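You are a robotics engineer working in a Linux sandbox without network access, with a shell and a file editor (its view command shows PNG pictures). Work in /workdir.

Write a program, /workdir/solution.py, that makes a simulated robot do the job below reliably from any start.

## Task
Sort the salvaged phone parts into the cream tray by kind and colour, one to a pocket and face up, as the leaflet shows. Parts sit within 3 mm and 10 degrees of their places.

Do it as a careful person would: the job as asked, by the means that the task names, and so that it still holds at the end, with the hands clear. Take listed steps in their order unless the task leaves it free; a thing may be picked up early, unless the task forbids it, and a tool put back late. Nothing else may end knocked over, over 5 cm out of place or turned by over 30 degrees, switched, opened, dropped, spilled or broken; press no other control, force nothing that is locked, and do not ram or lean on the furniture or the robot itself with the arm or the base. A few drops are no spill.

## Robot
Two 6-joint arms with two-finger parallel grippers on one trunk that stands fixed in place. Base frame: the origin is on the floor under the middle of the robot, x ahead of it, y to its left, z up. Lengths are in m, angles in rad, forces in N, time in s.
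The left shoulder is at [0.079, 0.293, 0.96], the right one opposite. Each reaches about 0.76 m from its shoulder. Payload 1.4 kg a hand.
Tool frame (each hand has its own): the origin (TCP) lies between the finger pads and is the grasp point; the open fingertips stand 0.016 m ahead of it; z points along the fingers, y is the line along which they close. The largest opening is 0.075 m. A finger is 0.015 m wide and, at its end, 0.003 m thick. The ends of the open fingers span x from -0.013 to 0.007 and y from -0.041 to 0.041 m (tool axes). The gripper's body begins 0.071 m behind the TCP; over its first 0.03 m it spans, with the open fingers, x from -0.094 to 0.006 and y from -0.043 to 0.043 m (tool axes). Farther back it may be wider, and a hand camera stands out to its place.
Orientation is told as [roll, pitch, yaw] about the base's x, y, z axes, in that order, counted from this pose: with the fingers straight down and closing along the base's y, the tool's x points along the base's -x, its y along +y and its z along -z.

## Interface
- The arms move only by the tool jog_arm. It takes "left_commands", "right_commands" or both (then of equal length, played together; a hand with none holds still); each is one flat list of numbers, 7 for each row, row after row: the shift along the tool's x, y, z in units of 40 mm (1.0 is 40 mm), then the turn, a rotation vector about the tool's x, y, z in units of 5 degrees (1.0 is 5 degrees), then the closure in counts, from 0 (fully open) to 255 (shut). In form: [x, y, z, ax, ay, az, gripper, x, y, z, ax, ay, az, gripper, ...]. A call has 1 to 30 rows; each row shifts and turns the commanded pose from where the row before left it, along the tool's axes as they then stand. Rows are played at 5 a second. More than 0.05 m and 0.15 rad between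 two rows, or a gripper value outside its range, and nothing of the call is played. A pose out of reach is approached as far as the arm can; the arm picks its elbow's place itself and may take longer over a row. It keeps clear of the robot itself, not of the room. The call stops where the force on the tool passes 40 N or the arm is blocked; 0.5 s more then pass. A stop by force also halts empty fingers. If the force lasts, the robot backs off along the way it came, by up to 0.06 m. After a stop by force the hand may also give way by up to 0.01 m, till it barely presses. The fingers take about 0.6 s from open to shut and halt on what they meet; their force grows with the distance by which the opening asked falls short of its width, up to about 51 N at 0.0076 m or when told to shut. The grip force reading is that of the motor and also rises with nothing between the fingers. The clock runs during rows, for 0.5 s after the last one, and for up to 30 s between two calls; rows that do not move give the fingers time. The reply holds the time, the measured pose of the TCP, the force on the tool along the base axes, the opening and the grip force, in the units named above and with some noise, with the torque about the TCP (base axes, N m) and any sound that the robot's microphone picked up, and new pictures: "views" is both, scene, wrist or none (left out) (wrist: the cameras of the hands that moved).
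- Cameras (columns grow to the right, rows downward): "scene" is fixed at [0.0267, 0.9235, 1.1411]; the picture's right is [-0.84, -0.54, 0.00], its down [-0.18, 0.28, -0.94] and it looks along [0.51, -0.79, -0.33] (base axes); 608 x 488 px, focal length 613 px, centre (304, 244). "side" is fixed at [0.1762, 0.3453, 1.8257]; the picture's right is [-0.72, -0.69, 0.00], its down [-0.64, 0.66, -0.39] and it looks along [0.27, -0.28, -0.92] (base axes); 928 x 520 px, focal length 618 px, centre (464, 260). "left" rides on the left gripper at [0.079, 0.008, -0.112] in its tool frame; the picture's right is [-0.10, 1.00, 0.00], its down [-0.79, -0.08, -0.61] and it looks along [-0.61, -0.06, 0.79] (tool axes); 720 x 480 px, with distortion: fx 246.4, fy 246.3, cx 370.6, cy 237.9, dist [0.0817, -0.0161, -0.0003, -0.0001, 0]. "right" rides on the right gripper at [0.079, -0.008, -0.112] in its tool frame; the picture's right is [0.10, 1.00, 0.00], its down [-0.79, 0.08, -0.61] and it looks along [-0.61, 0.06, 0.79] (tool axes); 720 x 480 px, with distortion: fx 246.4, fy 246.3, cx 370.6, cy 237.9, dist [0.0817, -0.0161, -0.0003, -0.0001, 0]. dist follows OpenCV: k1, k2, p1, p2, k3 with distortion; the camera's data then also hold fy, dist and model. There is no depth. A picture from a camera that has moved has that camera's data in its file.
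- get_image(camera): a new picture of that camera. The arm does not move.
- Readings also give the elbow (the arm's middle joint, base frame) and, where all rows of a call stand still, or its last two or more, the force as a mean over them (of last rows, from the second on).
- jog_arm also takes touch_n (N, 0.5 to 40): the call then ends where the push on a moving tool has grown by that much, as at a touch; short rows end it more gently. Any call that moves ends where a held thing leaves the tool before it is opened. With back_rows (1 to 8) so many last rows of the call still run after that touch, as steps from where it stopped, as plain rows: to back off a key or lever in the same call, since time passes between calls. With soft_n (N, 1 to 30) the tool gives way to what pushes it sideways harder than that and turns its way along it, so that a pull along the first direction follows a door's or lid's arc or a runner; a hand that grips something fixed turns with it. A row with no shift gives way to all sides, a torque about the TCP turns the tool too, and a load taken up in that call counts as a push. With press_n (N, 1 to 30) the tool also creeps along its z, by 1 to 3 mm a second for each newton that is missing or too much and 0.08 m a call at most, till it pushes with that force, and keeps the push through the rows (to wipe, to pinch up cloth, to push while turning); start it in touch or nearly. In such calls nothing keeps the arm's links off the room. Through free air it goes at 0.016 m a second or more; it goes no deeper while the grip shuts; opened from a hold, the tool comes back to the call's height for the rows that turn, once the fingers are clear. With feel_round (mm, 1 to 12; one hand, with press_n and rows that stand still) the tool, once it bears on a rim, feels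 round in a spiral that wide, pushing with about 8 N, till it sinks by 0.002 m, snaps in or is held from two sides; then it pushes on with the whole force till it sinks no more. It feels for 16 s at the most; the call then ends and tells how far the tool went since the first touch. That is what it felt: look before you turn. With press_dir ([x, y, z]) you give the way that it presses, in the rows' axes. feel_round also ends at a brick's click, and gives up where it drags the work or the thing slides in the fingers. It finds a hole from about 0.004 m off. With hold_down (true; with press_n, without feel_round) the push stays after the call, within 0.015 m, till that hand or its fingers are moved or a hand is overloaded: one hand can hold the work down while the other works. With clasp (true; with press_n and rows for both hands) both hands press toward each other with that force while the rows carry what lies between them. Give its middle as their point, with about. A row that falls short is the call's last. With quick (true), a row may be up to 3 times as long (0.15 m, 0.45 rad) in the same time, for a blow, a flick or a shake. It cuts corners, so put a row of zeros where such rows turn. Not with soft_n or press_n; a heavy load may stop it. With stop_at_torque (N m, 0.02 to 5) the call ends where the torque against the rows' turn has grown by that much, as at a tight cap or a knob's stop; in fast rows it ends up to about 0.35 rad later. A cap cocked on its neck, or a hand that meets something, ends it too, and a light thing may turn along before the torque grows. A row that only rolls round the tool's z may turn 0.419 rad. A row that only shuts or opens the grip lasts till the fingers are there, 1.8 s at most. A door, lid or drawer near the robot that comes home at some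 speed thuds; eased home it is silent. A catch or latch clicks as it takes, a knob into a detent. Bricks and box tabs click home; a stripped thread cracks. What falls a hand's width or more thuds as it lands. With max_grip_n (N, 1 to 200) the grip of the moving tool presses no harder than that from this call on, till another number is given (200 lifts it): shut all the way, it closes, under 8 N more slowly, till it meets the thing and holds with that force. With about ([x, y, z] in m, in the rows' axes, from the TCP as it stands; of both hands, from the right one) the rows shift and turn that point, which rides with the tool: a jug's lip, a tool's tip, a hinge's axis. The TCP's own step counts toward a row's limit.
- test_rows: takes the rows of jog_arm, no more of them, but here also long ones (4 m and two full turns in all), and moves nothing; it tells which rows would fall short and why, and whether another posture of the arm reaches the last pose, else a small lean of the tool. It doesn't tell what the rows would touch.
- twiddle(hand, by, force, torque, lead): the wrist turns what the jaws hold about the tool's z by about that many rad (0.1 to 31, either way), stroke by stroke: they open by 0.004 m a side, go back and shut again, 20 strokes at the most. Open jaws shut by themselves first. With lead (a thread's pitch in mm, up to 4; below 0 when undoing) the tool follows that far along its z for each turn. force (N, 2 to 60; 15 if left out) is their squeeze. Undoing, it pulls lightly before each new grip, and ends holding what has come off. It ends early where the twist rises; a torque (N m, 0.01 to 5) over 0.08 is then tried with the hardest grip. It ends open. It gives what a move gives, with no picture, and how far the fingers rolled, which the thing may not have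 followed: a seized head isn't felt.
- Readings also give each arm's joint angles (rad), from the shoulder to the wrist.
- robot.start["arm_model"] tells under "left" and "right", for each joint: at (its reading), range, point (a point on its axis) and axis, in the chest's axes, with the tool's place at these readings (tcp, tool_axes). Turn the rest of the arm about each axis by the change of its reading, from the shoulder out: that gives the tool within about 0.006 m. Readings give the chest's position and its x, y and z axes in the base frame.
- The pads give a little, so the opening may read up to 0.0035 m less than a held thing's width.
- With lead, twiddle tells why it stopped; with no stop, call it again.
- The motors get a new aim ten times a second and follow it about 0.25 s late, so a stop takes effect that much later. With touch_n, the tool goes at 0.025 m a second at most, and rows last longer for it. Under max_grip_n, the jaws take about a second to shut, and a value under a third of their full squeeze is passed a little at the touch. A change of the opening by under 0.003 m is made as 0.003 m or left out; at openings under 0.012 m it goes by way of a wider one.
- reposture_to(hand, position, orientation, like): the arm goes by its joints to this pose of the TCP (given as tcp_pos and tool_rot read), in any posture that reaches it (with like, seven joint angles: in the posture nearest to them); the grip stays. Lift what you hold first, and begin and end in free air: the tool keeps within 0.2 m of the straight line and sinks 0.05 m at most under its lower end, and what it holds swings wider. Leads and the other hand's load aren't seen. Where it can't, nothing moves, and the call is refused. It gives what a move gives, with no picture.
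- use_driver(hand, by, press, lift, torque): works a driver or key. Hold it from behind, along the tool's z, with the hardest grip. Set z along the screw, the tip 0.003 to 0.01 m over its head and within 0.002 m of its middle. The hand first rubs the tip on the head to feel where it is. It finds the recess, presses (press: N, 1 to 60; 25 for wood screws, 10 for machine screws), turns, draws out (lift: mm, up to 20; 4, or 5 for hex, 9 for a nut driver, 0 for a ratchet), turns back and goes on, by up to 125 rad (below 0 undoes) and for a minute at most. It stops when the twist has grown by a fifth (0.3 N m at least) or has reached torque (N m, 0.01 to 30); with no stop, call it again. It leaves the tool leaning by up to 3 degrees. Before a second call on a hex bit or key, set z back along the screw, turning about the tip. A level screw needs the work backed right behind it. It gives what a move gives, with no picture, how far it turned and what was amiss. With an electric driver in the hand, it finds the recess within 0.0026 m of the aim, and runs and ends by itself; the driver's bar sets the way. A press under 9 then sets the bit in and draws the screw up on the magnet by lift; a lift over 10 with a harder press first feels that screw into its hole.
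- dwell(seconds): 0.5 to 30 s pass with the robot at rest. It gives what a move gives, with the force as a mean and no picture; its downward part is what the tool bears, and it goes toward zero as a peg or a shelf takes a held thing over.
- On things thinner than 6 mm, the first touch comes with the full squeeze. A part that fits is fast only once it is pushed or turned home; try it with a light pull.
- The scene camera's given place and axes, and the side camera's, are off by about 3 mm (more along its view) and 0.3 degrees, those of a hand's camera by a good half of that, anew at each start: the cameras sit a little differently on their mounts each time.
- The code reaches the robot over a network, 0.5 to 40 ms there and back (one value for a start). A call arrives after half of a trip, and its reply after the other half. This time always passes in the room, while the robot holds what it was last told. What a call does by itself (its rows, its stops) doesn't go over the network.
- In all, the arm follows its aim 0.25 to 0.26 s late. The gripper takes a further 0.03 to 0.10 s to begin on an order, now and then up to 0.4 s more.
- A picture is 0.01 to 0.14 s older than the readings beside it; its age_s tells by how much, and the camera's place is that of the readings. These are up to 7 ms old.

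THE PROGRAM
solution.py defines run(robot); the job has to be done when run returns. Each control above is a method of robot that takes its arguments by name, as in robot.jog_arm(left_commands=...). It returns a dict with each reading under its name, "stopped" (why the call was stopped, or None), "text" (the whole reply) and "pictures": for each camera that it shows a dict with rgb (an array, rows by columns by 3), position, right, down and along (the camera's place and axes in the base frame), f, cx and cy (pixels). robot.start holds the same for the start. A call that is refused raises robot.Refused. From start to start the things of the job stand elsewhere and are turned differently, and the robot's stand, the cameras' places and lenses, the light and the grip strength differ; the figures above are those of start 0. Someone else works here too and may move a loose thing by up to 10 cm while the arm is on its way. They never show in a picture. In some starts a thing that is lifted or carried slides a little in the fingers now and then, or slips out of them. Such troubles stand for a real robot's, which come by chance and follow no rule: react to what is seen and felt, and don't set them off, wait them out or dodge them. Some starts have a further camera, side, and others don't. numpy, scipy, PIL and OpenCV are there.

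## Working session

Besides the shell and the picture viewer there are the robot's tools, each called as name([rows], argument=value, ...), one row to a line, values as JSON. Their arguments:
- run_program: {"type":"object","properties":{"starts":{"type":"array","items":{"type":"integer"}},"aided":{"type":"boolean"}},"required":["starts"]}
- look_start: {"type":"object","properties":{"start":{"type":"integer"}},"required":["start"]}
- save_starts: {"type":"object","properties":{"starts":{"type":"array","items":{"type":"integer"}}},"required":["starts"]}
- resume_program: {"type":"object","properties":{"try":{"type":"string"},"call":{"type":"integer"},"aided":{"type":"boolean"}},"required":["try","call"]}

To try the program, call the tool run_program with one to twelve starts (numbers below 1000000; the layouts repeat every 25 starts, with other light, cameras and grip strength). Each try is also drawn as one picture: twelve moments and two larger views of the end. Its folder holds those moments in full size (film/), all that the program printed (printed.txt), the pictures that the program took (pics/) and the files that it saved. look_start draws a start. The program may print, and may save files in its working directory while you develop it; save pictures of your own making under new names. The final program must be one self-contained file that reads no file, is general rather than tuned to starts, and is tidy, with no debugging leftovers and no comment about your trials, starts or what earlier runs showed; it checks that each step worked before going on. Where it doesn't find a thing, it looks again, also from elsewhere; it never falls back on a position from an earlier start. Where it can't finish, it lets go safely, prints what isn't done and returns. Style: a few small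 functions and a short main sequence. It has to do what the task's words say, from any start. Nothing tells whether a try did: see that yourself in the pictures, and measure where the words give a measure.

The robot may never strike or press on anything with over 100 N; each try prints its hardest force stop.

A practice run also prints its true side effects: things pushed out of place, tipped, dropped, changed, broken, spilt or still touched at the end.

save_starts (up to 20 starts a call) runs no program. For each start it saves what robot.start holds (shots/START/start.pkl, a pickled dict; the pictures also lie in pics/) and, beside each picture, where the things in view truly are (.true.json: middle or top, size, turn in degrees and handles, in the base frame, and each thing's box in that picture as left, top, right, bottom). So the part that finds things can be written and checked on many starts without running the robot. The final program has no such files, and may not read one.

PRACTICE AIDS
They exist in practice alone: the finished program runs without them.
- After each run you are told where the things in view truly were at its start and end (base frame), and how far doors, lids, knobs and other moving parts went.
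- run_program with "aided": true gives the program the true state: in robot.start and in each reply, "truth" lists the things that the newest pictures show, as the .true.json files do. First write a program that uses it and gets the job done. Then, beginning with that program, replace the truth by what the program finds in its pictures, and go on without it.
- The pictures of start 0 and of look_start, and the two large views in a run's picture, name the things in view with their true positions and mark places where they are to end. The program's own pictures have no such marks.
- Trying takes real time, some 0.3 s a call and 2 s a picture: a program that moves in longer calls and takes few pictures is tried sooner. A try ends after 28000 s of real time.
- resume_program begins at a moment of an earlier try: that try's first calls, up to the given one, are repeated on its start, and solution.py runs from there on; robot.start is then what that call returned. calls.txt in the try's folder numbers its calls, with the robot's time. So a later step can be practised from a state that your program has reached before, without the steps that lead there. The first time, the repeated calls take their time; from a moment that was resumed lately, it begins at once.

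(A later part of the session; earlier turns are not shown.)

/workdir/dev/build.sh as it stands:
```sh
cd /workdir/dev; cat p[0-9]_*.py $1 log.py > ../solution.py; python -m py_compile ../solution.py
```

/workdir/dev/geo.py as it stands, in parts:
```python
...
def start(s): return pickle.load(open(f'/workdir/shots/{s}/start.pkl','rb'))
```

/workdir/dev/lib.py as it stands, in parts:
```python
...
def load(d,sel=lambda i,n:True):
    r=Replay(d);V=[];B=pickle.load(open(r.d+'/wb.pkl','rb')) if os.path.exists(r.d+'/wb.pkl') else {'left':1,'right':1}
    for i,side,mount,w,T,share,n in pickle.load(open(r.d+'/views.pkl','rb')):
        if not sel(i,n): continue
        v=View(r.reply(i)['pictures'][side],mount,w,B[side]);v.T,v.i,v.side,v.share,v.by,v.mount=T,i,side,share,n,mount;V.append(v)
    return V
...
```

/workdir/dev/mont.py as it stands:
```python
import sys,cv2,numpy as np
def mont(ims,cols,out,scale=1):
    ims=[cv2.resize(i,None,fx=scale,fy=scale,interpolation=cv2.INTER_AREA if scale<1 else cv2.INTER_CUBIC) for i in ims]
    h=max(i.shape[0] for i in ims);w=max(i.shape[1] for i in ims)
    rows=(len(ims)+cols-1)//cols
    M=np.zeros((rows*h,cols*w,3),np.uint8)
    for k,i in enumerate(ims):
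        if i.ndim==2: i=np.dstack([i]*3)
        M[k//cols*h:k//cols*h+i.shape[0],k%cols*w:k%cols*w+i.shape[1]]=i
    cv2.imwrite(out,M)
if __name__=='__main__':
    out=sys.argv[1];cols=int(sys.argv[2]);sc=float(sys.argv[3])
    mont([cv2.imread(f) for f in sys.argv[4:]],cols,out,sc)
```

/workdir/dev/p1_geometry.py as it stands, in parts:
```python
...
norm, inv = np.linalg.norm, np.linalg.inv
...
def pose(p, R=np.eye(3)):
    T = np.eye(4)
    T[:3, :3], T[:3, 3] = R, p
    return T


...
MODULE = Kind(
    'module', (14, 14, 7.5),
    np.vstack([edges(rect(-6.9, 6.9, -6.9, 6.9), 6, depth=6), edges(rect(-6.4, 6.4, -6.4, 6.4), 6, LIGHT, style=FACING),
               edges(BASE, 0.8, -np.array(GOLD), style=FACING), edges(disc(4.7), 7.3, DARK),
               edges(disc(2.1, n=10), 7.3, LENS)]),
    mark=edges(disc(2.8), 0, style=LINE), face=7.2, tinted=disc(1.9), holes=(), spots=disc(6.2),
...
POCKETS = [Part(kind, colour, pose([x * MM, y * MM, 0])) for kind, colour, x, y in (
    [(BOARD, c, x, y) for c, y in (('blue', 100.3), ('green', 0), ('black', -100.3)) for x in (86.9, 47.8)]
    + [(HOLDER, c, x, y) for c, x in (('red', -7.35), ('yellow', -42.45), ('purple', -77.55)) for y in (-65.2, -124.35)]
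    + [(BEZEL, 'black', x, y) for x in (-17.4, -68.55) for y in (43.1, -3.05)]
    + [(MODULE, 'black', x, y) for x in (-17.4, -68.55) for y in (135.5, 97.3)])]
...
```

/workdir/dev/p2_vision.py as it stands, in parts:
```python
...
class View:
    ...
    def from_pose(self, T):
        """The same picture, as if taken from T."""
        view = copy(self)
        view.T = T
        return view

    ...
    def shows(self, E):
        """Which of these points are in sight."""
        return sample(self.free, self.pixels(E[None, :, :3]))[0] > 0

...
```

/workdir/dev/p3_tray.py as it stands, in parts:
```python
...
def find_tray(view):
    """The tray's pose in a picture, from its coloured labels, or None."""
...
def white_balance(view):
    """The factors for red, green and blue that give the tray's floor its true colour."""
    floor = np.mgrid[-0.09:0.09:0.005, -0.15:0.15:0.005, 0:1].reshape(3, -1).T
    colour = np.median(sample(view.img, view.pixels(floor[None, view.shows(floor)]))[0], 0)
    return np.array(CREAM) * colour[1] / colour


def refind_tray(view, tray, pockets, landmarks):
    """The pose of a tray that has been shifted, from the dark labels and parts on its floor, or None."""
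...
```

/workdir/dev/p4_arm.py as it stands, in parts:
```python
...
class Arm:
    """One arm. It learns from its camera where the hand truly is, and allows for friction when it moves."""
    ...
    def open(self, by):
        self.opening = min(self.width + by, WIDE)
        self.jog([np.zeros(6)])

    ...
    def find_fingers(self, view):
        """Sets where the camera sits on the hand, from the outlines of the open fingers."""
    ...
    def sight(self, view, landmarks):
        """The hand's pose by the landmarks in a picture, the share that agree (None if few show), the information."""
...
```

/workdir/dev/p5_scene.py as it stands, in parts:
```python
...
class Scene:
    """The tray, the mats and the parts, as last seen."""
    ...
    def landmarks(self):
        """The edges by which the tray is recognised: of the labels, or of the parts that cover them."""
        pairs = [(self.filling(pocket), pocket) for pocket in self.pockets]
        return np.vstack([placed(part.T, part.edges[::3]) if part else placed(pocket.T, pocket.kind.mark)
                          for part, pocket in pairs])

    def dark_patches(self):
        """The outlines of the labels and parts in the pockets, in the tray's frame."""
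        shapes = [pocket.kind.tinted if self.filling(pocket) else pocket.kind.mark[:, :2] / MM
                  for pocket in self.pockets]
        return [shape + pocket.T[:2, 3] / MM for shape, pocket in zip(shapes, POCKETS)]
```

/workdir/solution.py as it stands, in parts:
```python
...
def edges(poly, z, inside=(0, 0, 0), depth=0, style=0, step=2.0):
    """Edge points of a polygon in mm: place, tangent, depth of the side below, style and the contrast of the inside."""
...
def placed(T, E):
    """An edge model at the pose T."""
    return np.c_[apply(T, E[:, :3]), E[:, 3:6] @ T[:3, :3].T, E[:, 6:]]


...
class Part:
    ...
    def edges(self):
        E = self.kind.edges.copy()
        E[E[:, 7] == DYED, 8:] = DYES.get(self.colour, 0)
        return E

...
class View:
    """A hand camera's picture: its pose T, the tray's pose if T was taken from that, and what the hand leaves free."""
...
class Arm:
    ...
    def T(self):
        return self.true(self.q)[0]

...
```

View /workdir/runs/046_start161/film.png

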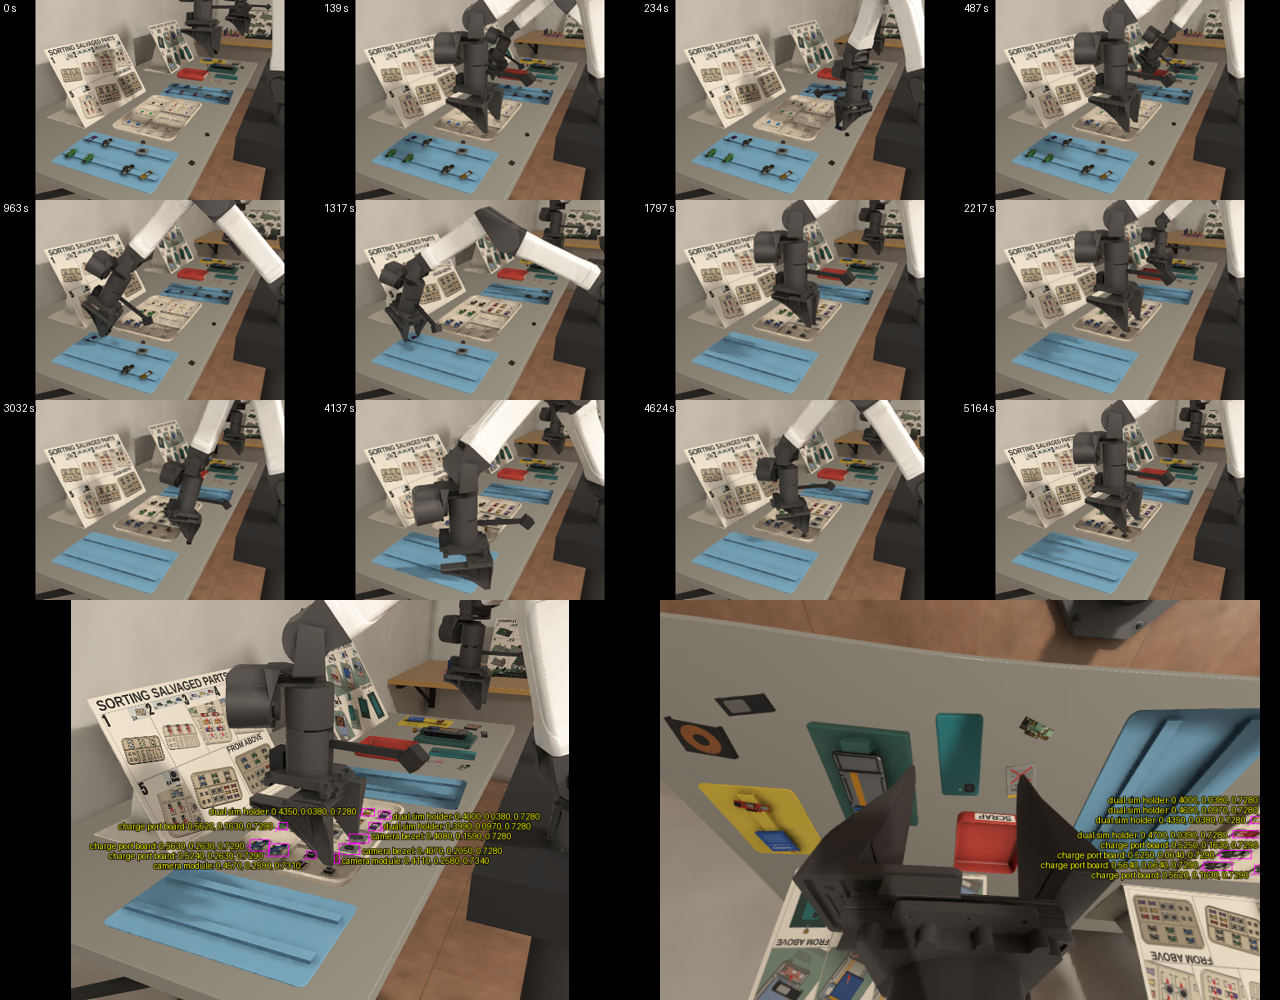

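```bash
cd /workdir/runs/046_start161; ls pics | tail -12; cat pics/$(ls pics | grep json | tail -1); awk '$2>1500' calls.txt | head -3; grep -c get_image calls.txt; cat /workdir/dev/l14.py; cat /workdir/dev/replay.py | head -60
```

```text
979_left.json
979_left.png
981_left.json
981_left.png
983_left.json
983_left.png
995_left.json
995_left.png
997_left.json
997_left.png
999_left.json
999_left.png
{"position": [0.352, 0.3145, 0.8894], "right": [0.7015, 0.7126, 0.0075], "down": [0.5489, -0.547, 0.632], "along": [0.4545, -0.4393, -0.7749], "f": 246.4, "cx": 370.6, "cy": 237.9, "fy": 246.3, "dist": [0.0817, -0.0161, -0.0003, -0.0001, 0], "model": "radial", "age_s": 0.038}732 1500.8 s jog_arm
733 1500.8 s get_image
734 1505.3 s jog_arm
692
from lib import *
# crops around a world point: RUN x y z ids...
d=sys.argv[1];p=np.array(list(map(float,sys.argv[2:5])))*MM;ids=list(map(int,sys.argv[5:]));ims=[]
locs,hands=pickle.load(open('../runs/'+d+'/locs.pkl','rb'));L={l[0]:l for l in locs}
for v in load(d,lambda i,n:ids[0]<=i<=ids[1] if len(ids)==2 else i in ids):
    if not v.shows(p[None])[0]: continue
    M=[(Part(KINDS[L[v.i][1]],L[v.i][2],None).edges,L[v.i][5],(0,255,0))] if v.i in L else []
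    im=crop(v,p,48,4,M);cv2.putText(im,str(v.i),(3,14),0,.5,(255,255,255));ims.append(im)
rm=os.path.exists('m1.png') and os.remove('m1.png')
mont(ims[:12],4,'m1.png')
import pickle,glob,cv2,numpy as np
class Replay:
    class Refused(Exception): pass
    def __init__(s,d):
        s.d=d=glob.glob(f'/workdir/runs/{d}')[-1] if not d.startswith('/') else d
        s.start,s.log=pickle.load(open(d+'/log.pkl','rb'));s.i=0;s.files={};n=0
        F=sorted(glob.glob(d+'/pics/*.png'),key=lambda f:int(f.split('/')[-1].split('_')[0]));F=[f for f in F if '/000_' not in f]
        for i,(name,k,o) in enumerate(s.log):
            for c in o['pictures']: s.files[i,c]=F[n] if n<len(F) else None;n+=1
    def reply(s,i):
        name,k,o=s.log[i];return {**o,'pictures':{c:{**p,'rgb':np.ascontiguousarray(cv2.imread(s.files[i,c])[...,::-1])} for c,p in o['pictures'].items()}}
    def __getattr__(s,name):
        def call(**k):
            if s.i>=len(s.log) or s.log[s.i][0]!=name: raise RuntimeError(f'replay diverged at {s.i}')
            s.i+=1;return s.reply(s.i-1)
        return call
def views(d,M):
    r=Replay(d);A={h:M.Arm(r,h) for h in('left','right')};V=[]
    for i,(name,k,o) in enumerate(r.log):
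        if name=='get_image': r.i=i;V.append(A[k['camera']].look());V[-1].i=i
        elif name=='jog_arm':
            for h in A:
                if h+'_commands' in k: A[h].read(o)
    return r,A,V
```

```bash
cd /workdir/dev; cat > s1.py <<'E'
import sys,json,glob,cv2,numpy as np
d=sys.argv[1];p=np.array(list(map(float,sys.argv[2:5])));a,b,step=map(int,sys.argv[5:8]);R=int(sys.argv[8]) if len(sys.argv)>8 else 90
ims=[]
for f in sorted(glob.glob(f'../runs/{d}/pics/*.json'),key=lambda f:int(f.split('/')[-1].split('_')[0])):
    i=int(f.split('/')[-1].split('_')[0])
    if not a<=i<=b: continue
    c=json.load(open(f));q=np.array([c['right'],c['down'],c['along']])@(p-c['position'])
    if q[2]<0.02 or np.linalg.norm(q)>.22: continue
    u,v=(q[:2]/q[2]*c['f']+[c['cx'],c['cy']]).astype(int)
    if not(0<u<720 and 0<v<480): continue
    ims.append((i,f,u,v))
print(len(ims))
out=[]
for i,f,u,v in ims[::step][:30]:
    im=cv2.copyMakeBorder(cv2.imread(f[:-4]+'png'),R,R,R,R,0)[v:v+2*R,u:u+2*R]
    im=cv2.resize(im,(260,260),interpolation=cv2.INTER_CUBIC);cv2.putText(im,str(i),(3,16),0,.6,(0,0,255),2);out.append(im)
while len(out)%6: out.append(out[0]*0)
cv2.imwrite('m1.png',np.vstack([np.hstack(out[i:i+6]) for i in range(0,len(out),6)]))
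E
python s1.py 046_start161 0.433 0.24 0.73 800 2216 12; cat ../runs/046_start161/printed.txt | head -3
```

```text
152
Trouble with a blue board: it did not get there.
Trouble with a blue board: it did not get there.
Trouble with a blue board: the fingers missed it.
```

View /workdir/dev/m1.png

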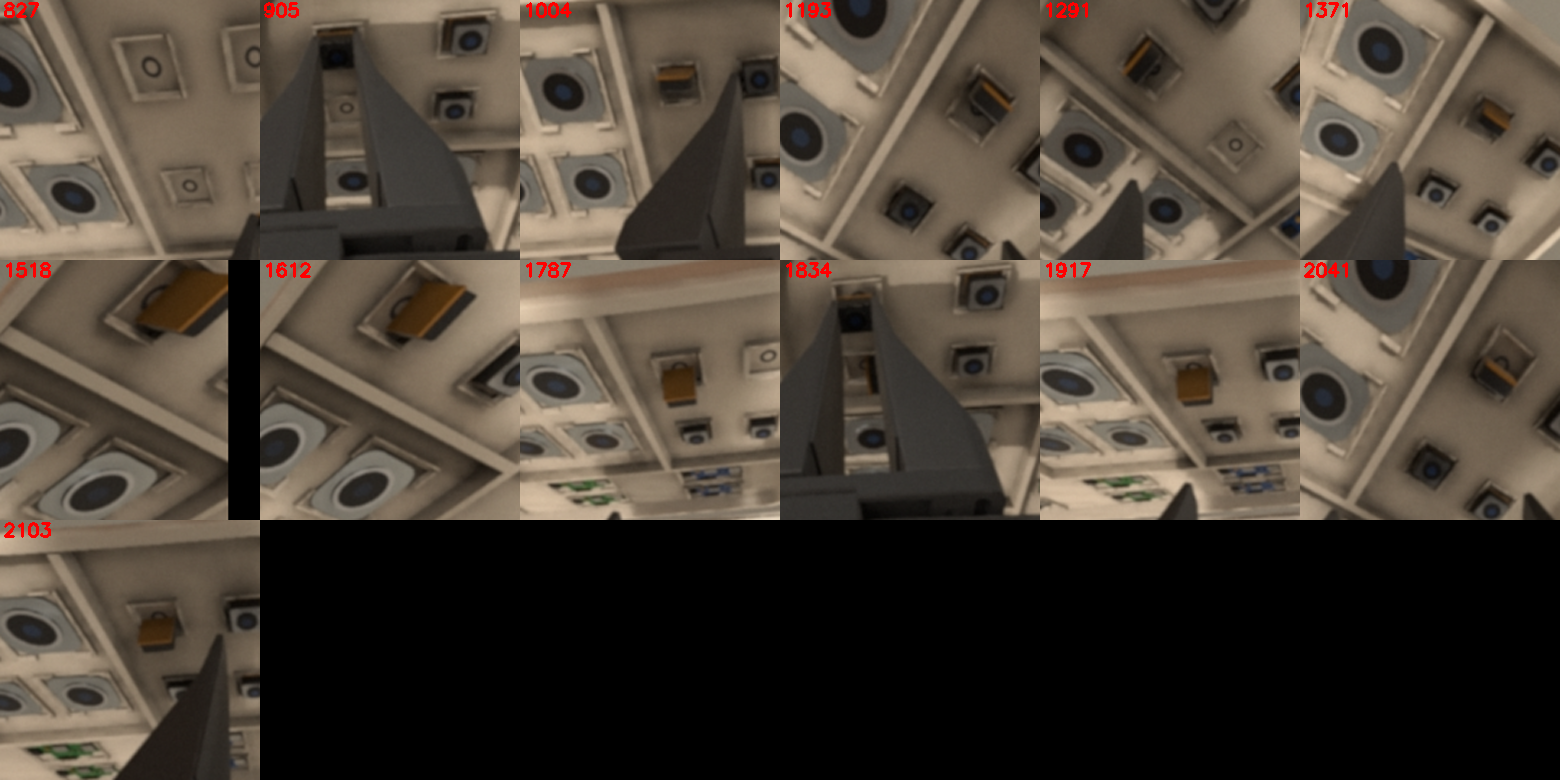

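```bash
cd /workdir/dev; python s1.py 046_start161 0.411 0.225 0.73 840 1200 1 70
```

```text
38
```

View /workdir/dev/m1.png

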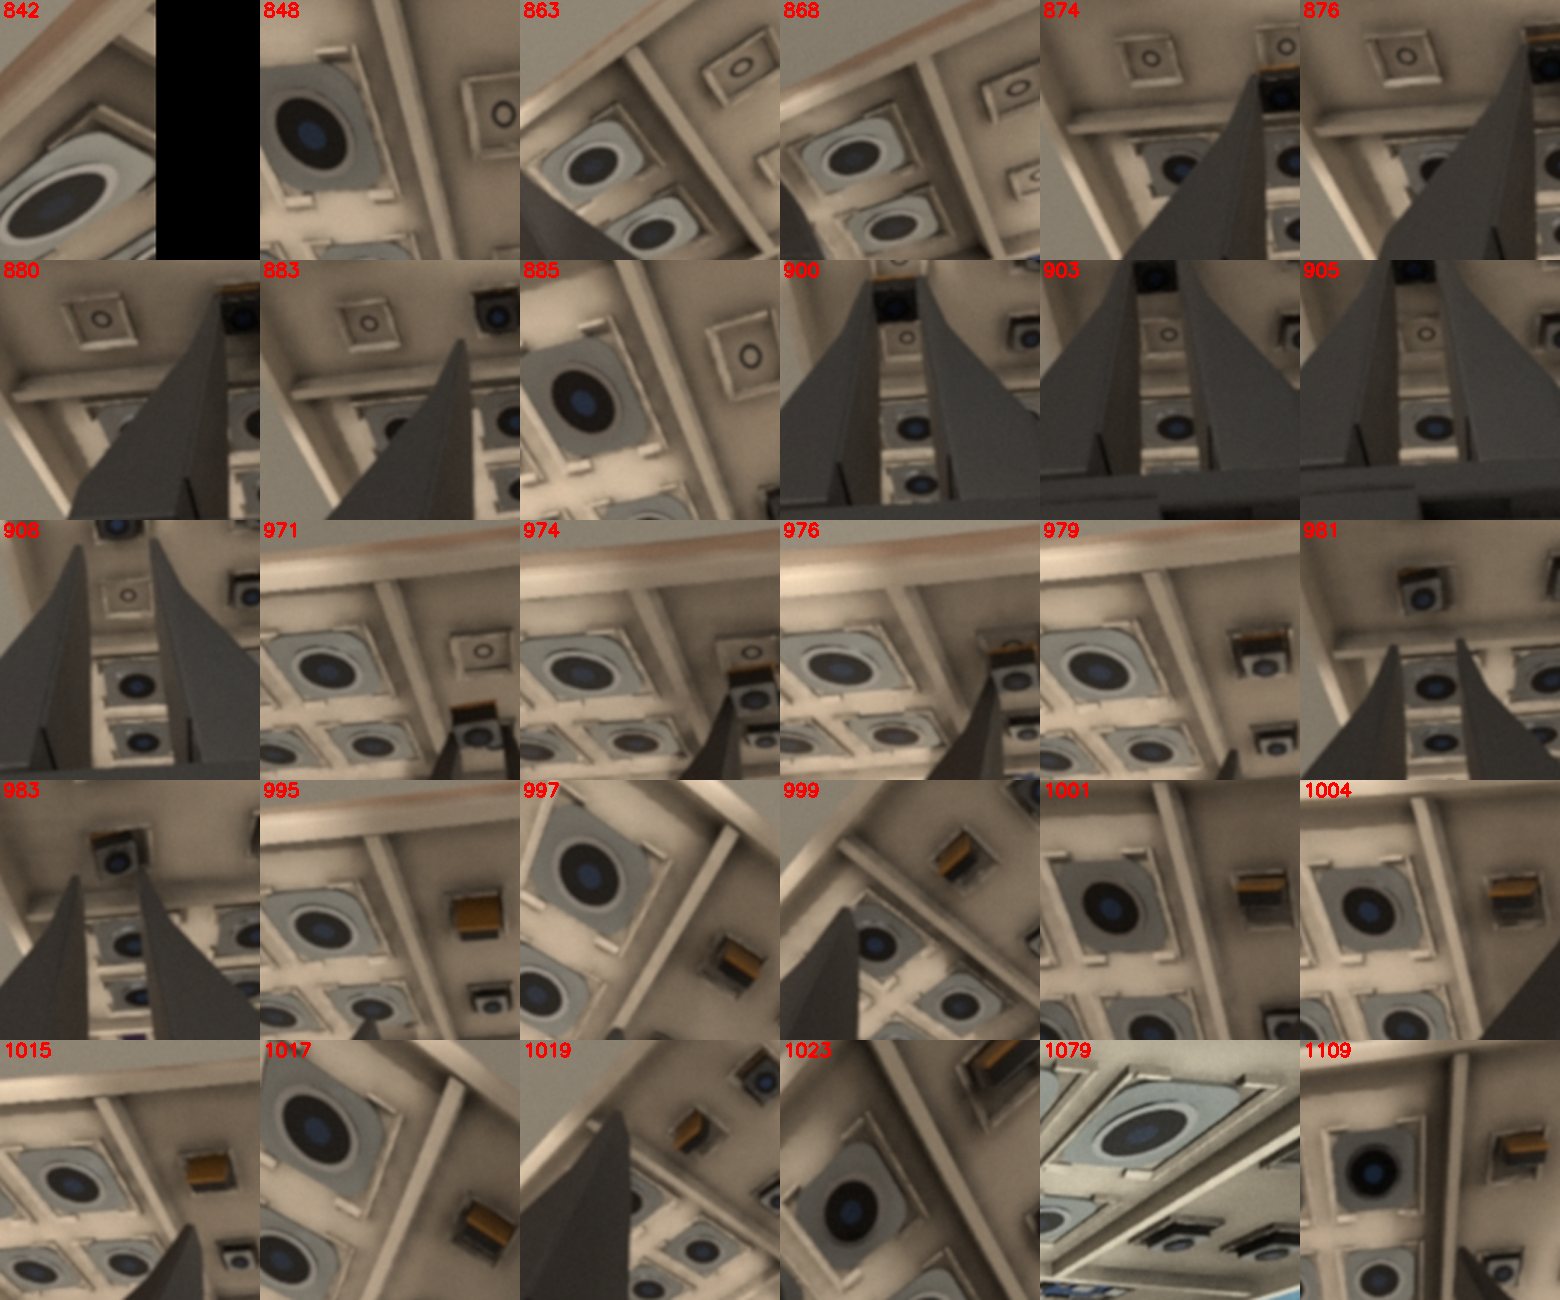

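```bash
cd /workdir/dev; cat > s2.py <<'E'
import sys,json,glob,cv2,numpy as np
sys.path.insert(0,'/workdir')
import solution as M
out=[]
for d in sorted(glob.glob(f'../runs/{sys.argv[1]}')):
    F=sorted(glob.glob(d+'/pics/*.json'),key=lambda f:int(f.split('/')[-1].split('_')[0]))
    best=None
    for f in F[::-1][:14]:
        c=json.load(open(f));
        if 'dist' not in c: continue
        c['rgb']=np.ascontiguousarray(cv2.imread(f[:-4]+'png')[...,::-1]);v=M.View(c)
        best=best or []
        best.append((f,v))
    # the picture whose camera is farthest left looks at the bezels and modules
    f,v=max(best[:7],key=lambda b:b[1].T[1,3]-2*b[1].T[0,3]*0-abs(b[1].T[2,3]-.9)*0-0.5*b[1].T[0,3])
    im=cv2.imread(f[:-4]+'png')[60:400,130:620];im=cv2.resize(im,None,fx=1.05,fy=1.05)
    cv2.putText(im,d[-3:]+' #'+f.split('/')[-1][:-5]+' of '+F[-1].split('/')[-1][:-5],(3,16),0,.6,(0,0,255),2);out.append(im)
while len(out)%3: out.append(out[0]*0)
cv2.imwrite('m1.png',np.vstack([np.hstack(out[i:i+3]) for i in range(0,len(out),3)]))
E
python s2.py '046*'
```

```text
(no output)
```

View /workdir/dev/m1.png

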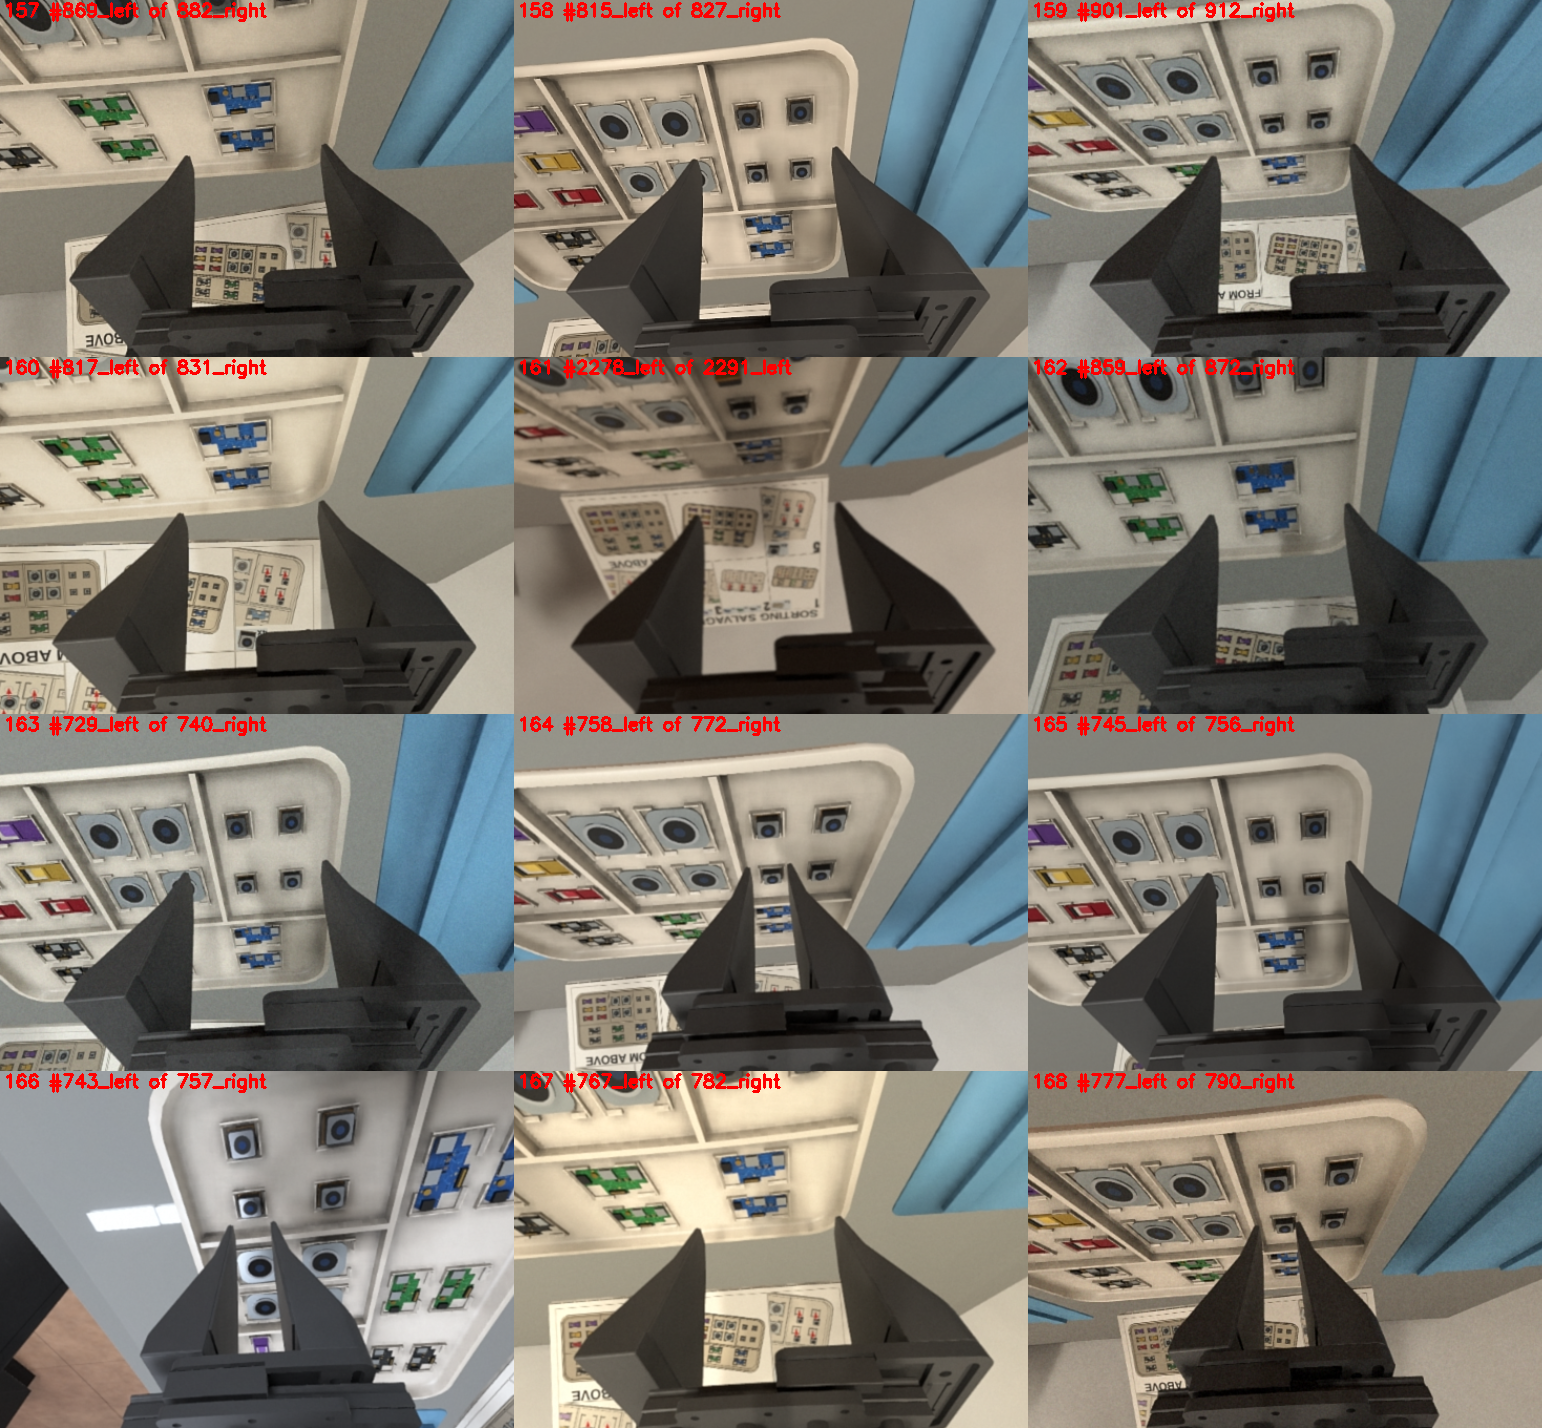

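```bash
cd /workdir/dev; cat > s3.py <<'E'
import sys,json,glob,cv2,numpy as np
sys.path.insert(0,'/workdir')
import solution as M
# top-down map of the bezel and module pockets from the last pictures of each try, with the pockets' places marked
out=[]
for d in sorted(sum((glob.glob(f'../runs/{a}') for a in sys.argv[1:]),[])):
    F=sorted(glob.glob(d+'/pics/*left.json'),key=lambda f:int(f.split('/')[-1].split('_')[0]))
    best=[]
    for f in F[::-1][:8]:
        c=json.load(open(f));c['rgb']=np.ascontiguousarray(cv2.imread(f[:-4]+'png')[...,::-1]);v=M.View(c)
        dark=cv2.GaussianBlur(c['rgb'],(0,0),2)
        L=np.vstack([M.placed(p.T,p.edges[::3]) for p in M.POCKETS])
        best.append((f,v))
    f,v=min(best[:6],key=lambda b:b[1].T[0,3]-.5*b[1].T[1,3]+3*abs(b[1].T[1,0]**2-1))
    im=cv2.imread(f[:-4]+'png')[20:300,150:600];im=cv2.resize(im,None,fx=1.15,fy=1.15)
    cv2.putText(im,d[-3:]+' #'+f.split('/')[-1][:-5],(3,16),0,.6,(0,0,255),2);out.append(im)
while len(out)%3: out.append(out[0]*0)
cv2.imwrite('m1.png',np.vstack([np.hstack(out[i:i+3]) for i in range(0,len(out),3)]))
E
python s3.py '046*157' '046*160' '046*162' '046*167' '046*161' '046*166'
```

```text
(no output)
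```

View /workdir/dev/m1.png

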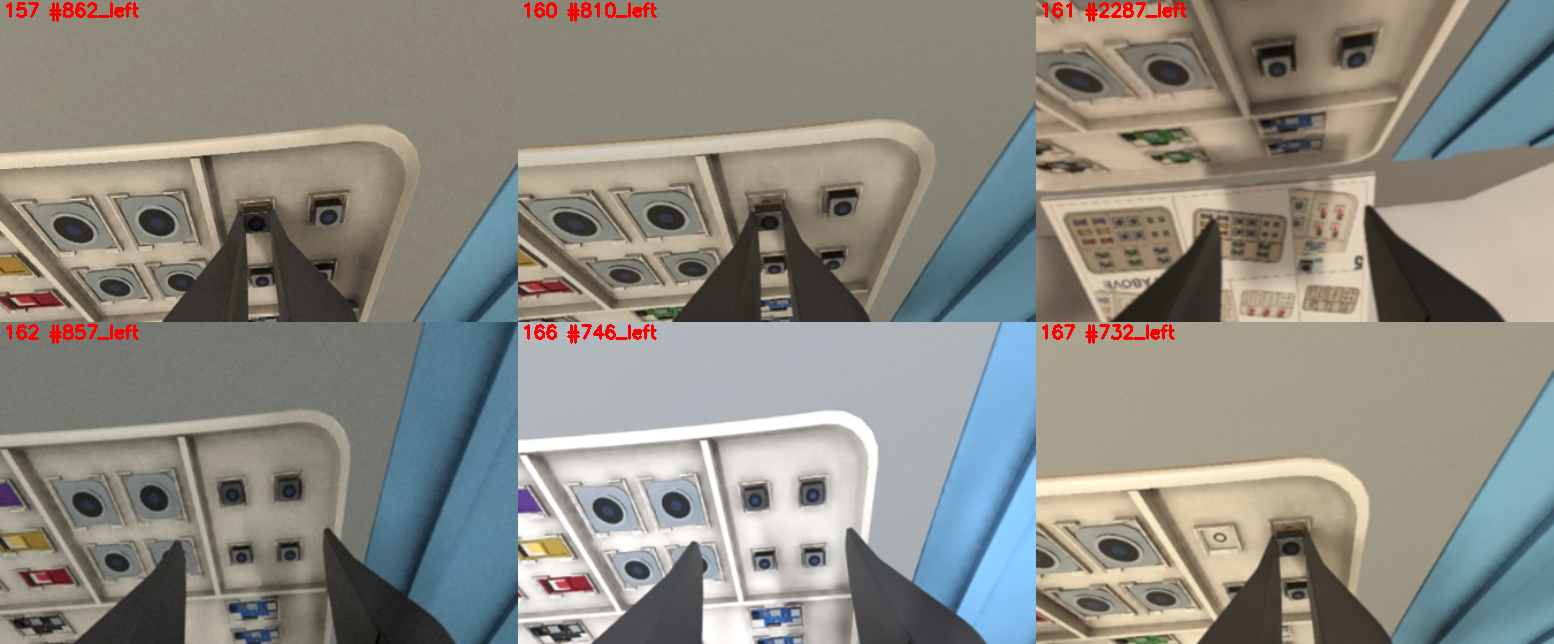

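```bash
cd /workdir/runs/046_start161; python - <<'E'
import glob
F=sorted(int(f.split('/')[-1].split('_')[0]) for f in glob.glob('pics/*.png') if '/000_' not in f)
C=[l.split() for l in open('calls.txt') if 'get_image' in l]
print(len(F),len(C))
for f,c in zip(F,C):
    if 960<f<1030: print(f,c[:2])
E
cd /workdir/dev; cp ../solution.py bak/v18/solution_final.py; sh build.sh; tail -3 ../solution.py
```

```text
692 692
971 ['914', '1914.6']
974 ['917', '1917.3']
976 ['919', '1919.7']
979 ['922', '1922.3']
981 ['924', '1933.1']
983 ['926', '1935.0']
995 ['938', '1953.7']
997 ['940', '1965.8']
999 ['942', '1972.9']
1001 ['944', '1983.0']
1004 ['947', '1986.5']
1015 ['957', '2000.4']
1017 ['959', '2007.8']
1019 ['961', '2016.5']
1021 ['963', '2023.1']
1023 ['965', '2025.9']
1025 ['967', '2028.7']
1027 ['969', '2032.7']
1029 ['971', '2035.3']
@wrap(None,'draw_out')
def _(old,scene,part,grip):
    T=part.T;note('DRAW',mm(T)[:3],scene.way_out(part)*1e3);old(scene,part,grip);note('   DRAWN',mm(part.T,T))
```

```bash
cd /workdir/dev; sed -n 1,60p lib.py; ls /workdir/shots | tr '\n' ' '
```

```text
import pickle,glob,time,sys,os
from mont import mont
from replay import Replay
exec(''.join(open(f).read() for f in sorted(glob.glob('/workdir/dev/p[0-9]_*.py'))))
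np.set_printoptions(precision=1,suppress=True,linewidth=200)
def load(d,sel=lambda i,n:True):
    r=Replay(d);V=[];B=pickle.load(open(r.d+'/wb.pkl','rb')) if os.path.exists(r.d+'/wb.pkl') else {'left':1,'right':1}
    for i,side,mount,w,T,share,n in pickle.load(open(r.d+'/views.pkl','rb')):
        if not sel(i,n): continue
        v=View(r.reply(i)['pictures'][side],mount,w,B[side]);v.T,v.i,v.side,v.share,v.by,v.mount=T,i,side,share,n,mount;V.append(v)
    return V
def u8(im): return np.ascontiguousarray(np.clip(im[...,::-1],0,255).astype(np.uint8))
def stitch(V,z=.004,shape=(521,1021)):
    best=None
    for v in V:
        im,ok=v.from_above(np.array([0,0,z]),shape)
        xs,ys=((np.arange(n)-n//2)*MM for n in shape);D=v.T[:3,3]-np.stack(np.broadcast_arrays(xs[:,None],ys,z),-1)
        w=ok*D[...,2]/norm(D,axis=2)**3
        if best is None: best,out=w,im*ok[...,None]
        m=w>best;out[m]=im[m];best=np.maximum(best,w)
    return u8(out[::-1,::-1])
def draw(im,v,E,T,c=(0,255,0),s=1):
    P=E[:,:3].copy();facing=((apply(inv(T),v.T[:3,3])-P)*np.cross(E[:,3:6],[0,0,1])).sum(1)>0;P[:,2]-=facing*E[:,6]
    for p in v.pixels(apply(T,P)): cv2.circle(im,tuple(((p+.5)*s-.5).round().astype(int)),0 if s<3 else 1,c,-1)
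def crop(v,p,half=45,s=4,models=()):
    im=u8(cv2.resize(v.lens['rgb'],None,fx=s,fy=s,interpolation=cv2.INTER_CUBIC))
    for E,T,c in models: draw(im,v,E,T,c,s)
    c=v.pixels(np.asarray(p));return cv2.getRectSubPix(im,(2*half*s,)*2,(float(round(c[0]*s)),float(round(c[1]*s))))
KINDS={k.name:k for k in (BOARD,HOLDER,BEZEL,MODULE)};KINDS.update(module_back=MODULE,side=ON_ITS_SIDE,down=MODULE_BACK,board_back=BOARD_BACK,holder_back=HOLDER_BACK,bezel_back=BEZEL_BACK)
def kn(k): return next(n for n in KINDS if KINDS[n] is k)
def scene_at(d,i):
    sc=pickle.load(open(glob.glob('/workdir/runs/'+d)[0]+'/scenes.pkl','rb'))
    _,mats,tray,parts=[s for s in sc if s[0]<=i][-1];S=Scene();S.mats=mats;S.move_tray(tray);S.parts=[Part(KINDS[k],c,T,t) for k,c,T,t in parts];return S
def tilt(T): return round(float(np.degrees(np.arccos(min(1,T[2,2])))),1)
0 1 10 11 12 13 14 15 16 17 18 19 2 20 21 22 23 24 3 4 5 6 7 8 9 
```

save_starts(starts=[161])

```text
shots/161: start.pkl, pics/000_scene.true.json, pics/000_right.true.json, pics/000_left.true.json, pics/000_side.true.json
```

```bash
cd /workdir/dev; cat > s4.py <<'E'
from lib import *
import json
d='../runs/046_start161'
class R: start=pickle.load(open('../shots/161/start.pkl','rb'))
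arm=Arm(R,'left')
def pic(i):
    c=json.load(open(f'{d}/pics/{i}_left.json'));c['rgb']=np.ascontiguousarray(cv2.imread(f'{d}/pics/{i}_left.png')[...,::-1]);return c
ids=sorted(int(f.split('/')[-1].split('_')[0]) for f in glob.glob(d+'/pics/*left.png') if '/000_' not in f)
arm.width=.075
v=View(pic(ids[0]),arm.mount,.075);print(arm.find_fingers(v));T=find_tray(v);print(T[:3,3]);v.T=inv(T)@v.T;bal=white_balance(v)
S=Scene();S.parts=[replace(p) for p in S.pockets[:19]]
L=S.landmarks()[:-len(MODULE.mark)]
O=pose([.4763,.1624,.727])
out={}
for i in ids:
    if i<960: continue
    c=pic(i);v=View(c,arm.mount,.075 ,bal);v.T=inv(O)@v.T@inv(arm.given_mount)@arm.mount
    if norm(v.T[:3,3]-POCKETS[19].T[:3,3])>.2 or not v.shows(POCKETS[19].T[None,:3,3])[0]: continue
    best=None
    prev=[(out[j][2]) for j in list(out)[-6:]]
    for D in prev+[np.eye(4)]:
        w=v.from_pose(v.T@D)
        for _ in range(2):
            seen,share,H=arm.sight(w,L)
            if seen is None: break
            w=v.from_pose(seen@arm.mount)
        if seen is not None and (best is None or share>best[0]): best=share,w.T
        if best and best[0]>.55: break
    if best is None or best[0]<.42:
        T=refind_tray(v,np.eye(4),S.dark_patches(),L)
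        if T is not None:
            seen,share,H=arm.sight(v.from_pose(inv(T)@v.T),L);best=share,seen@arm.mount
    print(i,best and round(best[0],2),flush=True)
    if best and best[0]>.42: out[i]=best[1],best[0],inv(v.T)@best[1]
pickle.dump((out,arm.mount,bal),open('s4.pkl','wb'))
E
time python s4.py | tr '\n' ';'
```

```text
Traceback (most recent call last):
  File "/workdir/dev/s4.py", line 10, in <module>
    v=View(pic(ids[0]),arm.mount,.075);print(arm.find_fingers(v));T=find_tray(v);print(T[:3,3]);v.T=inv(T)@v.T;bal=white_balance(v)
           ~~~^^^^^^^^
  File "/workdir/dev/s4.py", line 7, in pic
    c=json.load(open(f'{d}/pics/{i}_left.json'));c['rgb']=np.ascontiguousarray(cv2.imread(f'{d}/pics/{i}_left.png')[...,::-1]);return c
                ~~~~^^^^^^^^^^^^^^^^^^^^^^^^^^^
FileNotFoundError: [Errno 2] No such file or directory: '../runs/046_start161/pics/4_left.json'

real	0m2.565s
user	0m1.480s
sys	0m0.188s
```

```bash
cd /workdir/dev; sed -i "s#{i}_left#{i:03d}_left#g" s4.py; time python s4.py | tr '\n' ';'
```

```text
True;Traceback (most recent call last):
  File "/workdir/dev/s4.py", line 10, in <module>
    v=View(pic(ids[0]),arm.mount,.075);print(arm.find_fingers(v));T=find_tray(v);print(T[:3,3]);v.T=inv(T)@v.T;bal=white_balance(v)
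                                                                                       ~^^^^^^
TypeError: 'NoneType' object is not subscriptable

real	0m2.563s
user	0m1.812s
sys	0m0.146s
```

```bash
cd /workdir/dev; sed -i "s#^v=View(pic(ids\[0\]),arm.mount,.075);#v=View(pic(ids[0]),arm.mount,.075);v.T=raised(v.T,-.727);#" s4.py; time python s4.py | tr '\n' ';'
```

```text
Still running in the background as job /tmp/bash_jobs.1000/64a015c50ecf (pid 16324).
```

```bash
cat /tmp/bash_jobs.1000/64a015c50ecf/stdout; nproc; uptime
```

```text
2
 05:42:29 up 17:22,  0 users,  load average: 1.82, 1.50, 1.21
```

```bash
kill -- -$(cat /tmp/bash_jobs.1000/64a015c50ecf/pid); cd /workdir/dev; sed -i "s#if i<960: continue#if i<960 or i>1215: continue#; s#for j in list(out)\[-6:\]#for j in list(out)[-2:][::-1]#" s4.py; export OMP_NUM_THREADS=1 OPENBLAS_NUM_THREADS=1; time timeout 500 python s4.py > o1.txt; tr '\n' ';' < o1.txt
```

```text
True;[0.5 0.2 0. ];971 0.1;974 0.1;976 0.47;979 0.41;981 0.32;983 0.34;995 0.38;997 0.4;999 0.41;1001 0.39;1004 0.4;1015 0.45;1017 0.37;1019 0.43;1023 0.51;1183 0.45;1191 0.41;1193 0.4;1195 0.45;1197 0.51;1199 0.5;1206 0.38;1208 0.41;1210 0.48;1214 0.5;
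real	1m49.435s
user	1m15.904s
sys	0m1.014s
```

```bash
cd /workdir/dev; cat > s5.py <<'E'
import glob,cv2,numpy as np,sys
rows={}
for d in sorted(glob.glob('../runs/04*_start*'))+sorted(glob.glob('../shots/[0-9][0-9][0-9]*')):
    r=[]
    for s in('left','right'):
        im=cv2.imread(f'{d}/pics/000_{s}.png')
        if im is None: break
        g=im.mean(2).astype(np.float32)
        a,b=(cv2.GaussianBlur(g,(0,0),k) for k in(.7,2))
        ga,gb=(np.hypot(*np.gradient(x)) for x in(a,b))
        m=(gb>np.percentile(gb,97))&(gb==np.maximum(cv2.dilate(gb,np.ones((1,3)))*0,gb))
        m&=ga>=np.percentile(ga[m],70)
        r+=[np.median(ga[m]/gb[m]),np.percentile(g,80),np.median(abs(g-cv2.medianBlur(g,3))[50:150])]
    if len(r)==6: rows[int(d.split('start')[-1].split('/')[-1])]=r
for k in sorted(rows,key=lambda k:min(rows[k][0],rows[k][3]))[:int(sys.argv[1])]: print(k,np.round(rows[k],2))
print(len(rows),np.percentile([r[0] for r in rows.values()],[0,10,50,90,100]))
E
python s5.py 14
```

```text
161 [  1.71 142.67   0.33   2.   143.33   0.67]
125 [  2.03 135.33   0.33   1.74 159.33   0.33]
199 [  1.79 126.67   1.     2.26 144.67   0.67]
152 [  1.81 154.67   1.     2.07 143.67   0.33]
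144 [  2.18 190.67   0.33   1.83 184.     0.33]
114 [  1.96 154.67   0.67   1.83 134.67   1.  ]
138 [  1.95 159.     0.67   1.84 138.     0.67]
130 [  2.05 172.     1.     1.85 153.     0.33]
164 [  2.07 165.67   0.33   1.86 158.67   0.33]
156 [  1.98 183.33   0.33   1.88 149.33   0.33]
140 [  1.88 126.     0.33   1.99 144.33   1.  ]
131 [  1.89 139.33   0.33   2.13 161.33   0.33]
117 [  1.91 148.     0.33   1.89 126.33   0.67]
134 [  2.22 162.33   1.     1.91 164.67   0.33]
64 [1.70740569 1.94133531 2.14024377 2.3507019  2.50668955]
```

save_starts(starts=[300,301,302,303,304,305,306,307,308,309,310,311,312,313,314,315,316,317,318,319])

```text
shots/300: start.pkl, pics/000_scene.true.json, pics/000_right.true.json, pics/000_left.true.json, pics/000_side.true.json
shots/301: start.pkl, pics/000_scene.true.json, pics/000_right.true.json, pics/000_left.true.json, pics/000_side.true.json
shots/302: start.pkl, pics/000_scene.true.json, pics/000_right.true.json, pics/000_left.true.json, pics/000_side.true.json
shots/303: start.pkl, pics/000_scene.true.json, pics/000_right.true.json, pics/000_left.true.json, pics/000_side.true.json
shots/304: start.pkl, pics/000_scene.true.json, pics/000_right.true.json, pics/000_left.true.json, pics/000_side.true.json
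shots/305: start.pkl, pics/000_scene.true.json, pics/000_right.true.json, pics/000_left.true.json, pics/000_side.true.json
shots/306: start.pkl, pics/000_scene.true.json, pics/000_right.true.json, pics/000_left.true.json, pics/000_side.true.json
shots/307: start.pkl, pics/000_scene.true.json, pics/000_right.true.json, pics/000_left.true.json, pics/000_side.true.json
shots/308: start.pkl, pics/000_scene.true.json, pics/000_right.true.json, pics/000_left.true.json, pics/000_side.true.json
shots/309: start.pkl, pics/000_scene.true.json, pics/000_right.true.json, pics/000_left.true.json, pics/000_side.true.json
shots/310: start.pkl, pics/000_scene.true.json, pics/000_right.true.json, pics/000_left.true.json, pics/000_side.true.json
shots/311: start.pkl, pics/000_scene.true.json, pics/000_right.true.json, pics/000_left.true.json, pics/000_side.true.json
shots/312: start.pkl, pics/000_scene.true.json, pics/000_right.true.json, pics/000_left.true.json, pics/000_side.true.json
shots/313: start.pkl, pics/000_scene.true.json, pics/000_right.true.json, pics/000_left.true.json, pics/000_side.true.json
shots/314: start.pkl, pics/000_scene.true.json, pics/000_right.true.json, pics/000_left.true.json, pics/000_side.true.json
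shots/315: start.pkl, pics/000_scene.true.json, pics/000_right.true.json, pics/000_left.true.json, pics/000_side.true.json
shots/316: start.pkl, pics/000_scene.true.json, pics/000_right.true.json, pics/000_left.true.json, pics/000_side.true.json
shots/317: start.pkl, pics/000_scene.true.json, pics/000_right.true.json, pics/000_left.true.json, pics/000_side.true.json
shots/318: start.pkl, pics/000_scene.true.json, pics/000_right.true.json, pics/000_left.true.json, pics/000_side.true.json
shots/319: start.pkl, pics/000_scene.true.json, pics/000_right.true.json, pics/000_left.true.json, pics/000_side.true.json
```

save_starts(starts=[320,321,322,323,324,325,326,327,328,329,330,331,332,333,334,335,336,337,338,339])

```text
shots/320: start.pkl, pics/000_scene.true.json, pics/000_right.true.json, pics/000_left.true.json, pics/000_side.true.json
shots/321: start.pkl, pics/000_scene.true.json, pics/000_right.true.json, pics/000_left.true.json, pics/000_side.true.json
shots/322: start.pkl, pics/000_scene.true.json, pics/000_right.true.json, pics/000_left.true.json, pics/000_side.true.json
shots/323: start.pkl, pics/000_scene.true.json, pics/000_right.true.json, pics/000_left.true.json, pics/000_side.true.json
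shots/324: start.pkl, pics/000_scene.true.json, pics/000_right.true.json, pics/000_left.true.json, pics/000_side.true.json
shots/325: start.pkl, pics/000_scene.true.json, pics/000_right.true.json, pics/000_left.true.json, pics/000_side.true.json
shots/326: start.pkl, pics/000_scene.true.json, pics/000_right.true.json, pics/000_left.true.json, pics/000_side.true.json
shots/327: start.pkl, pics/000_scene.true.json, pics/000_right.true.json, pics/000_left.true.json, pics/000_side.true.json
shots/328: start.pkl, pics/000_scene.true.json, pics/000_right.true.json, pics/000_left.true.json, pics/000_side.true.json
shots/329: start.pkl, pics/000_scene.true.json, pics/000_right.true.json, pics/000_left.true.json, pics/000_side.true.json
shots/330: start.pkl, pics/000_scene.true.json, pics/000_right.true.json, pics/000_left.true.json, pics/000_side.true.json
shots/331: start.pkl, pics/000_scene.true.json, pics/000_right.true.json, pics/000_left.true.json, pics/000_side.true.json
shots/332: start.pkl, pics/000_scene.true.json, pics/000_right.true.json, pics/000_left.true.json, pics/000_side.true.json
shots/333: start.pkl, pics/000_scene.true.json, pics/000_right.true.json, pics/000_left.true.json, pics/000_side.true.json
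shots/334: start.pkl, pics/000_scene.true.json, pics/000_right.true.json, pics/000_left.true.json, pics/000_side.true.json
shots/335: start.pkl, pics/000_scene.true.json, pics/000_right.true.json, pics/000_left.true.json, pics/000_side.true.json
shots/336: start.pkl, pics/000_scene.true.json, pics/000_right.true.json, pics/000_left.true.json, pics/000_side.true.json
shots/337: start.pkl, pics/000_scene.true.json, pics/000_right.true.json, pics/000_left.true.json, pics/000_side.true.json
shots/338: start.pkl, pics/000_scene.true.json, pics/000_right.true.json, pics/000_left.true.json, pics/000_side.true.json
shots/339: start.pkl, pics/000_scene.true.json, pics/000_right.true.json, pics/000_left.true.json, pics/000_side.true.json
```

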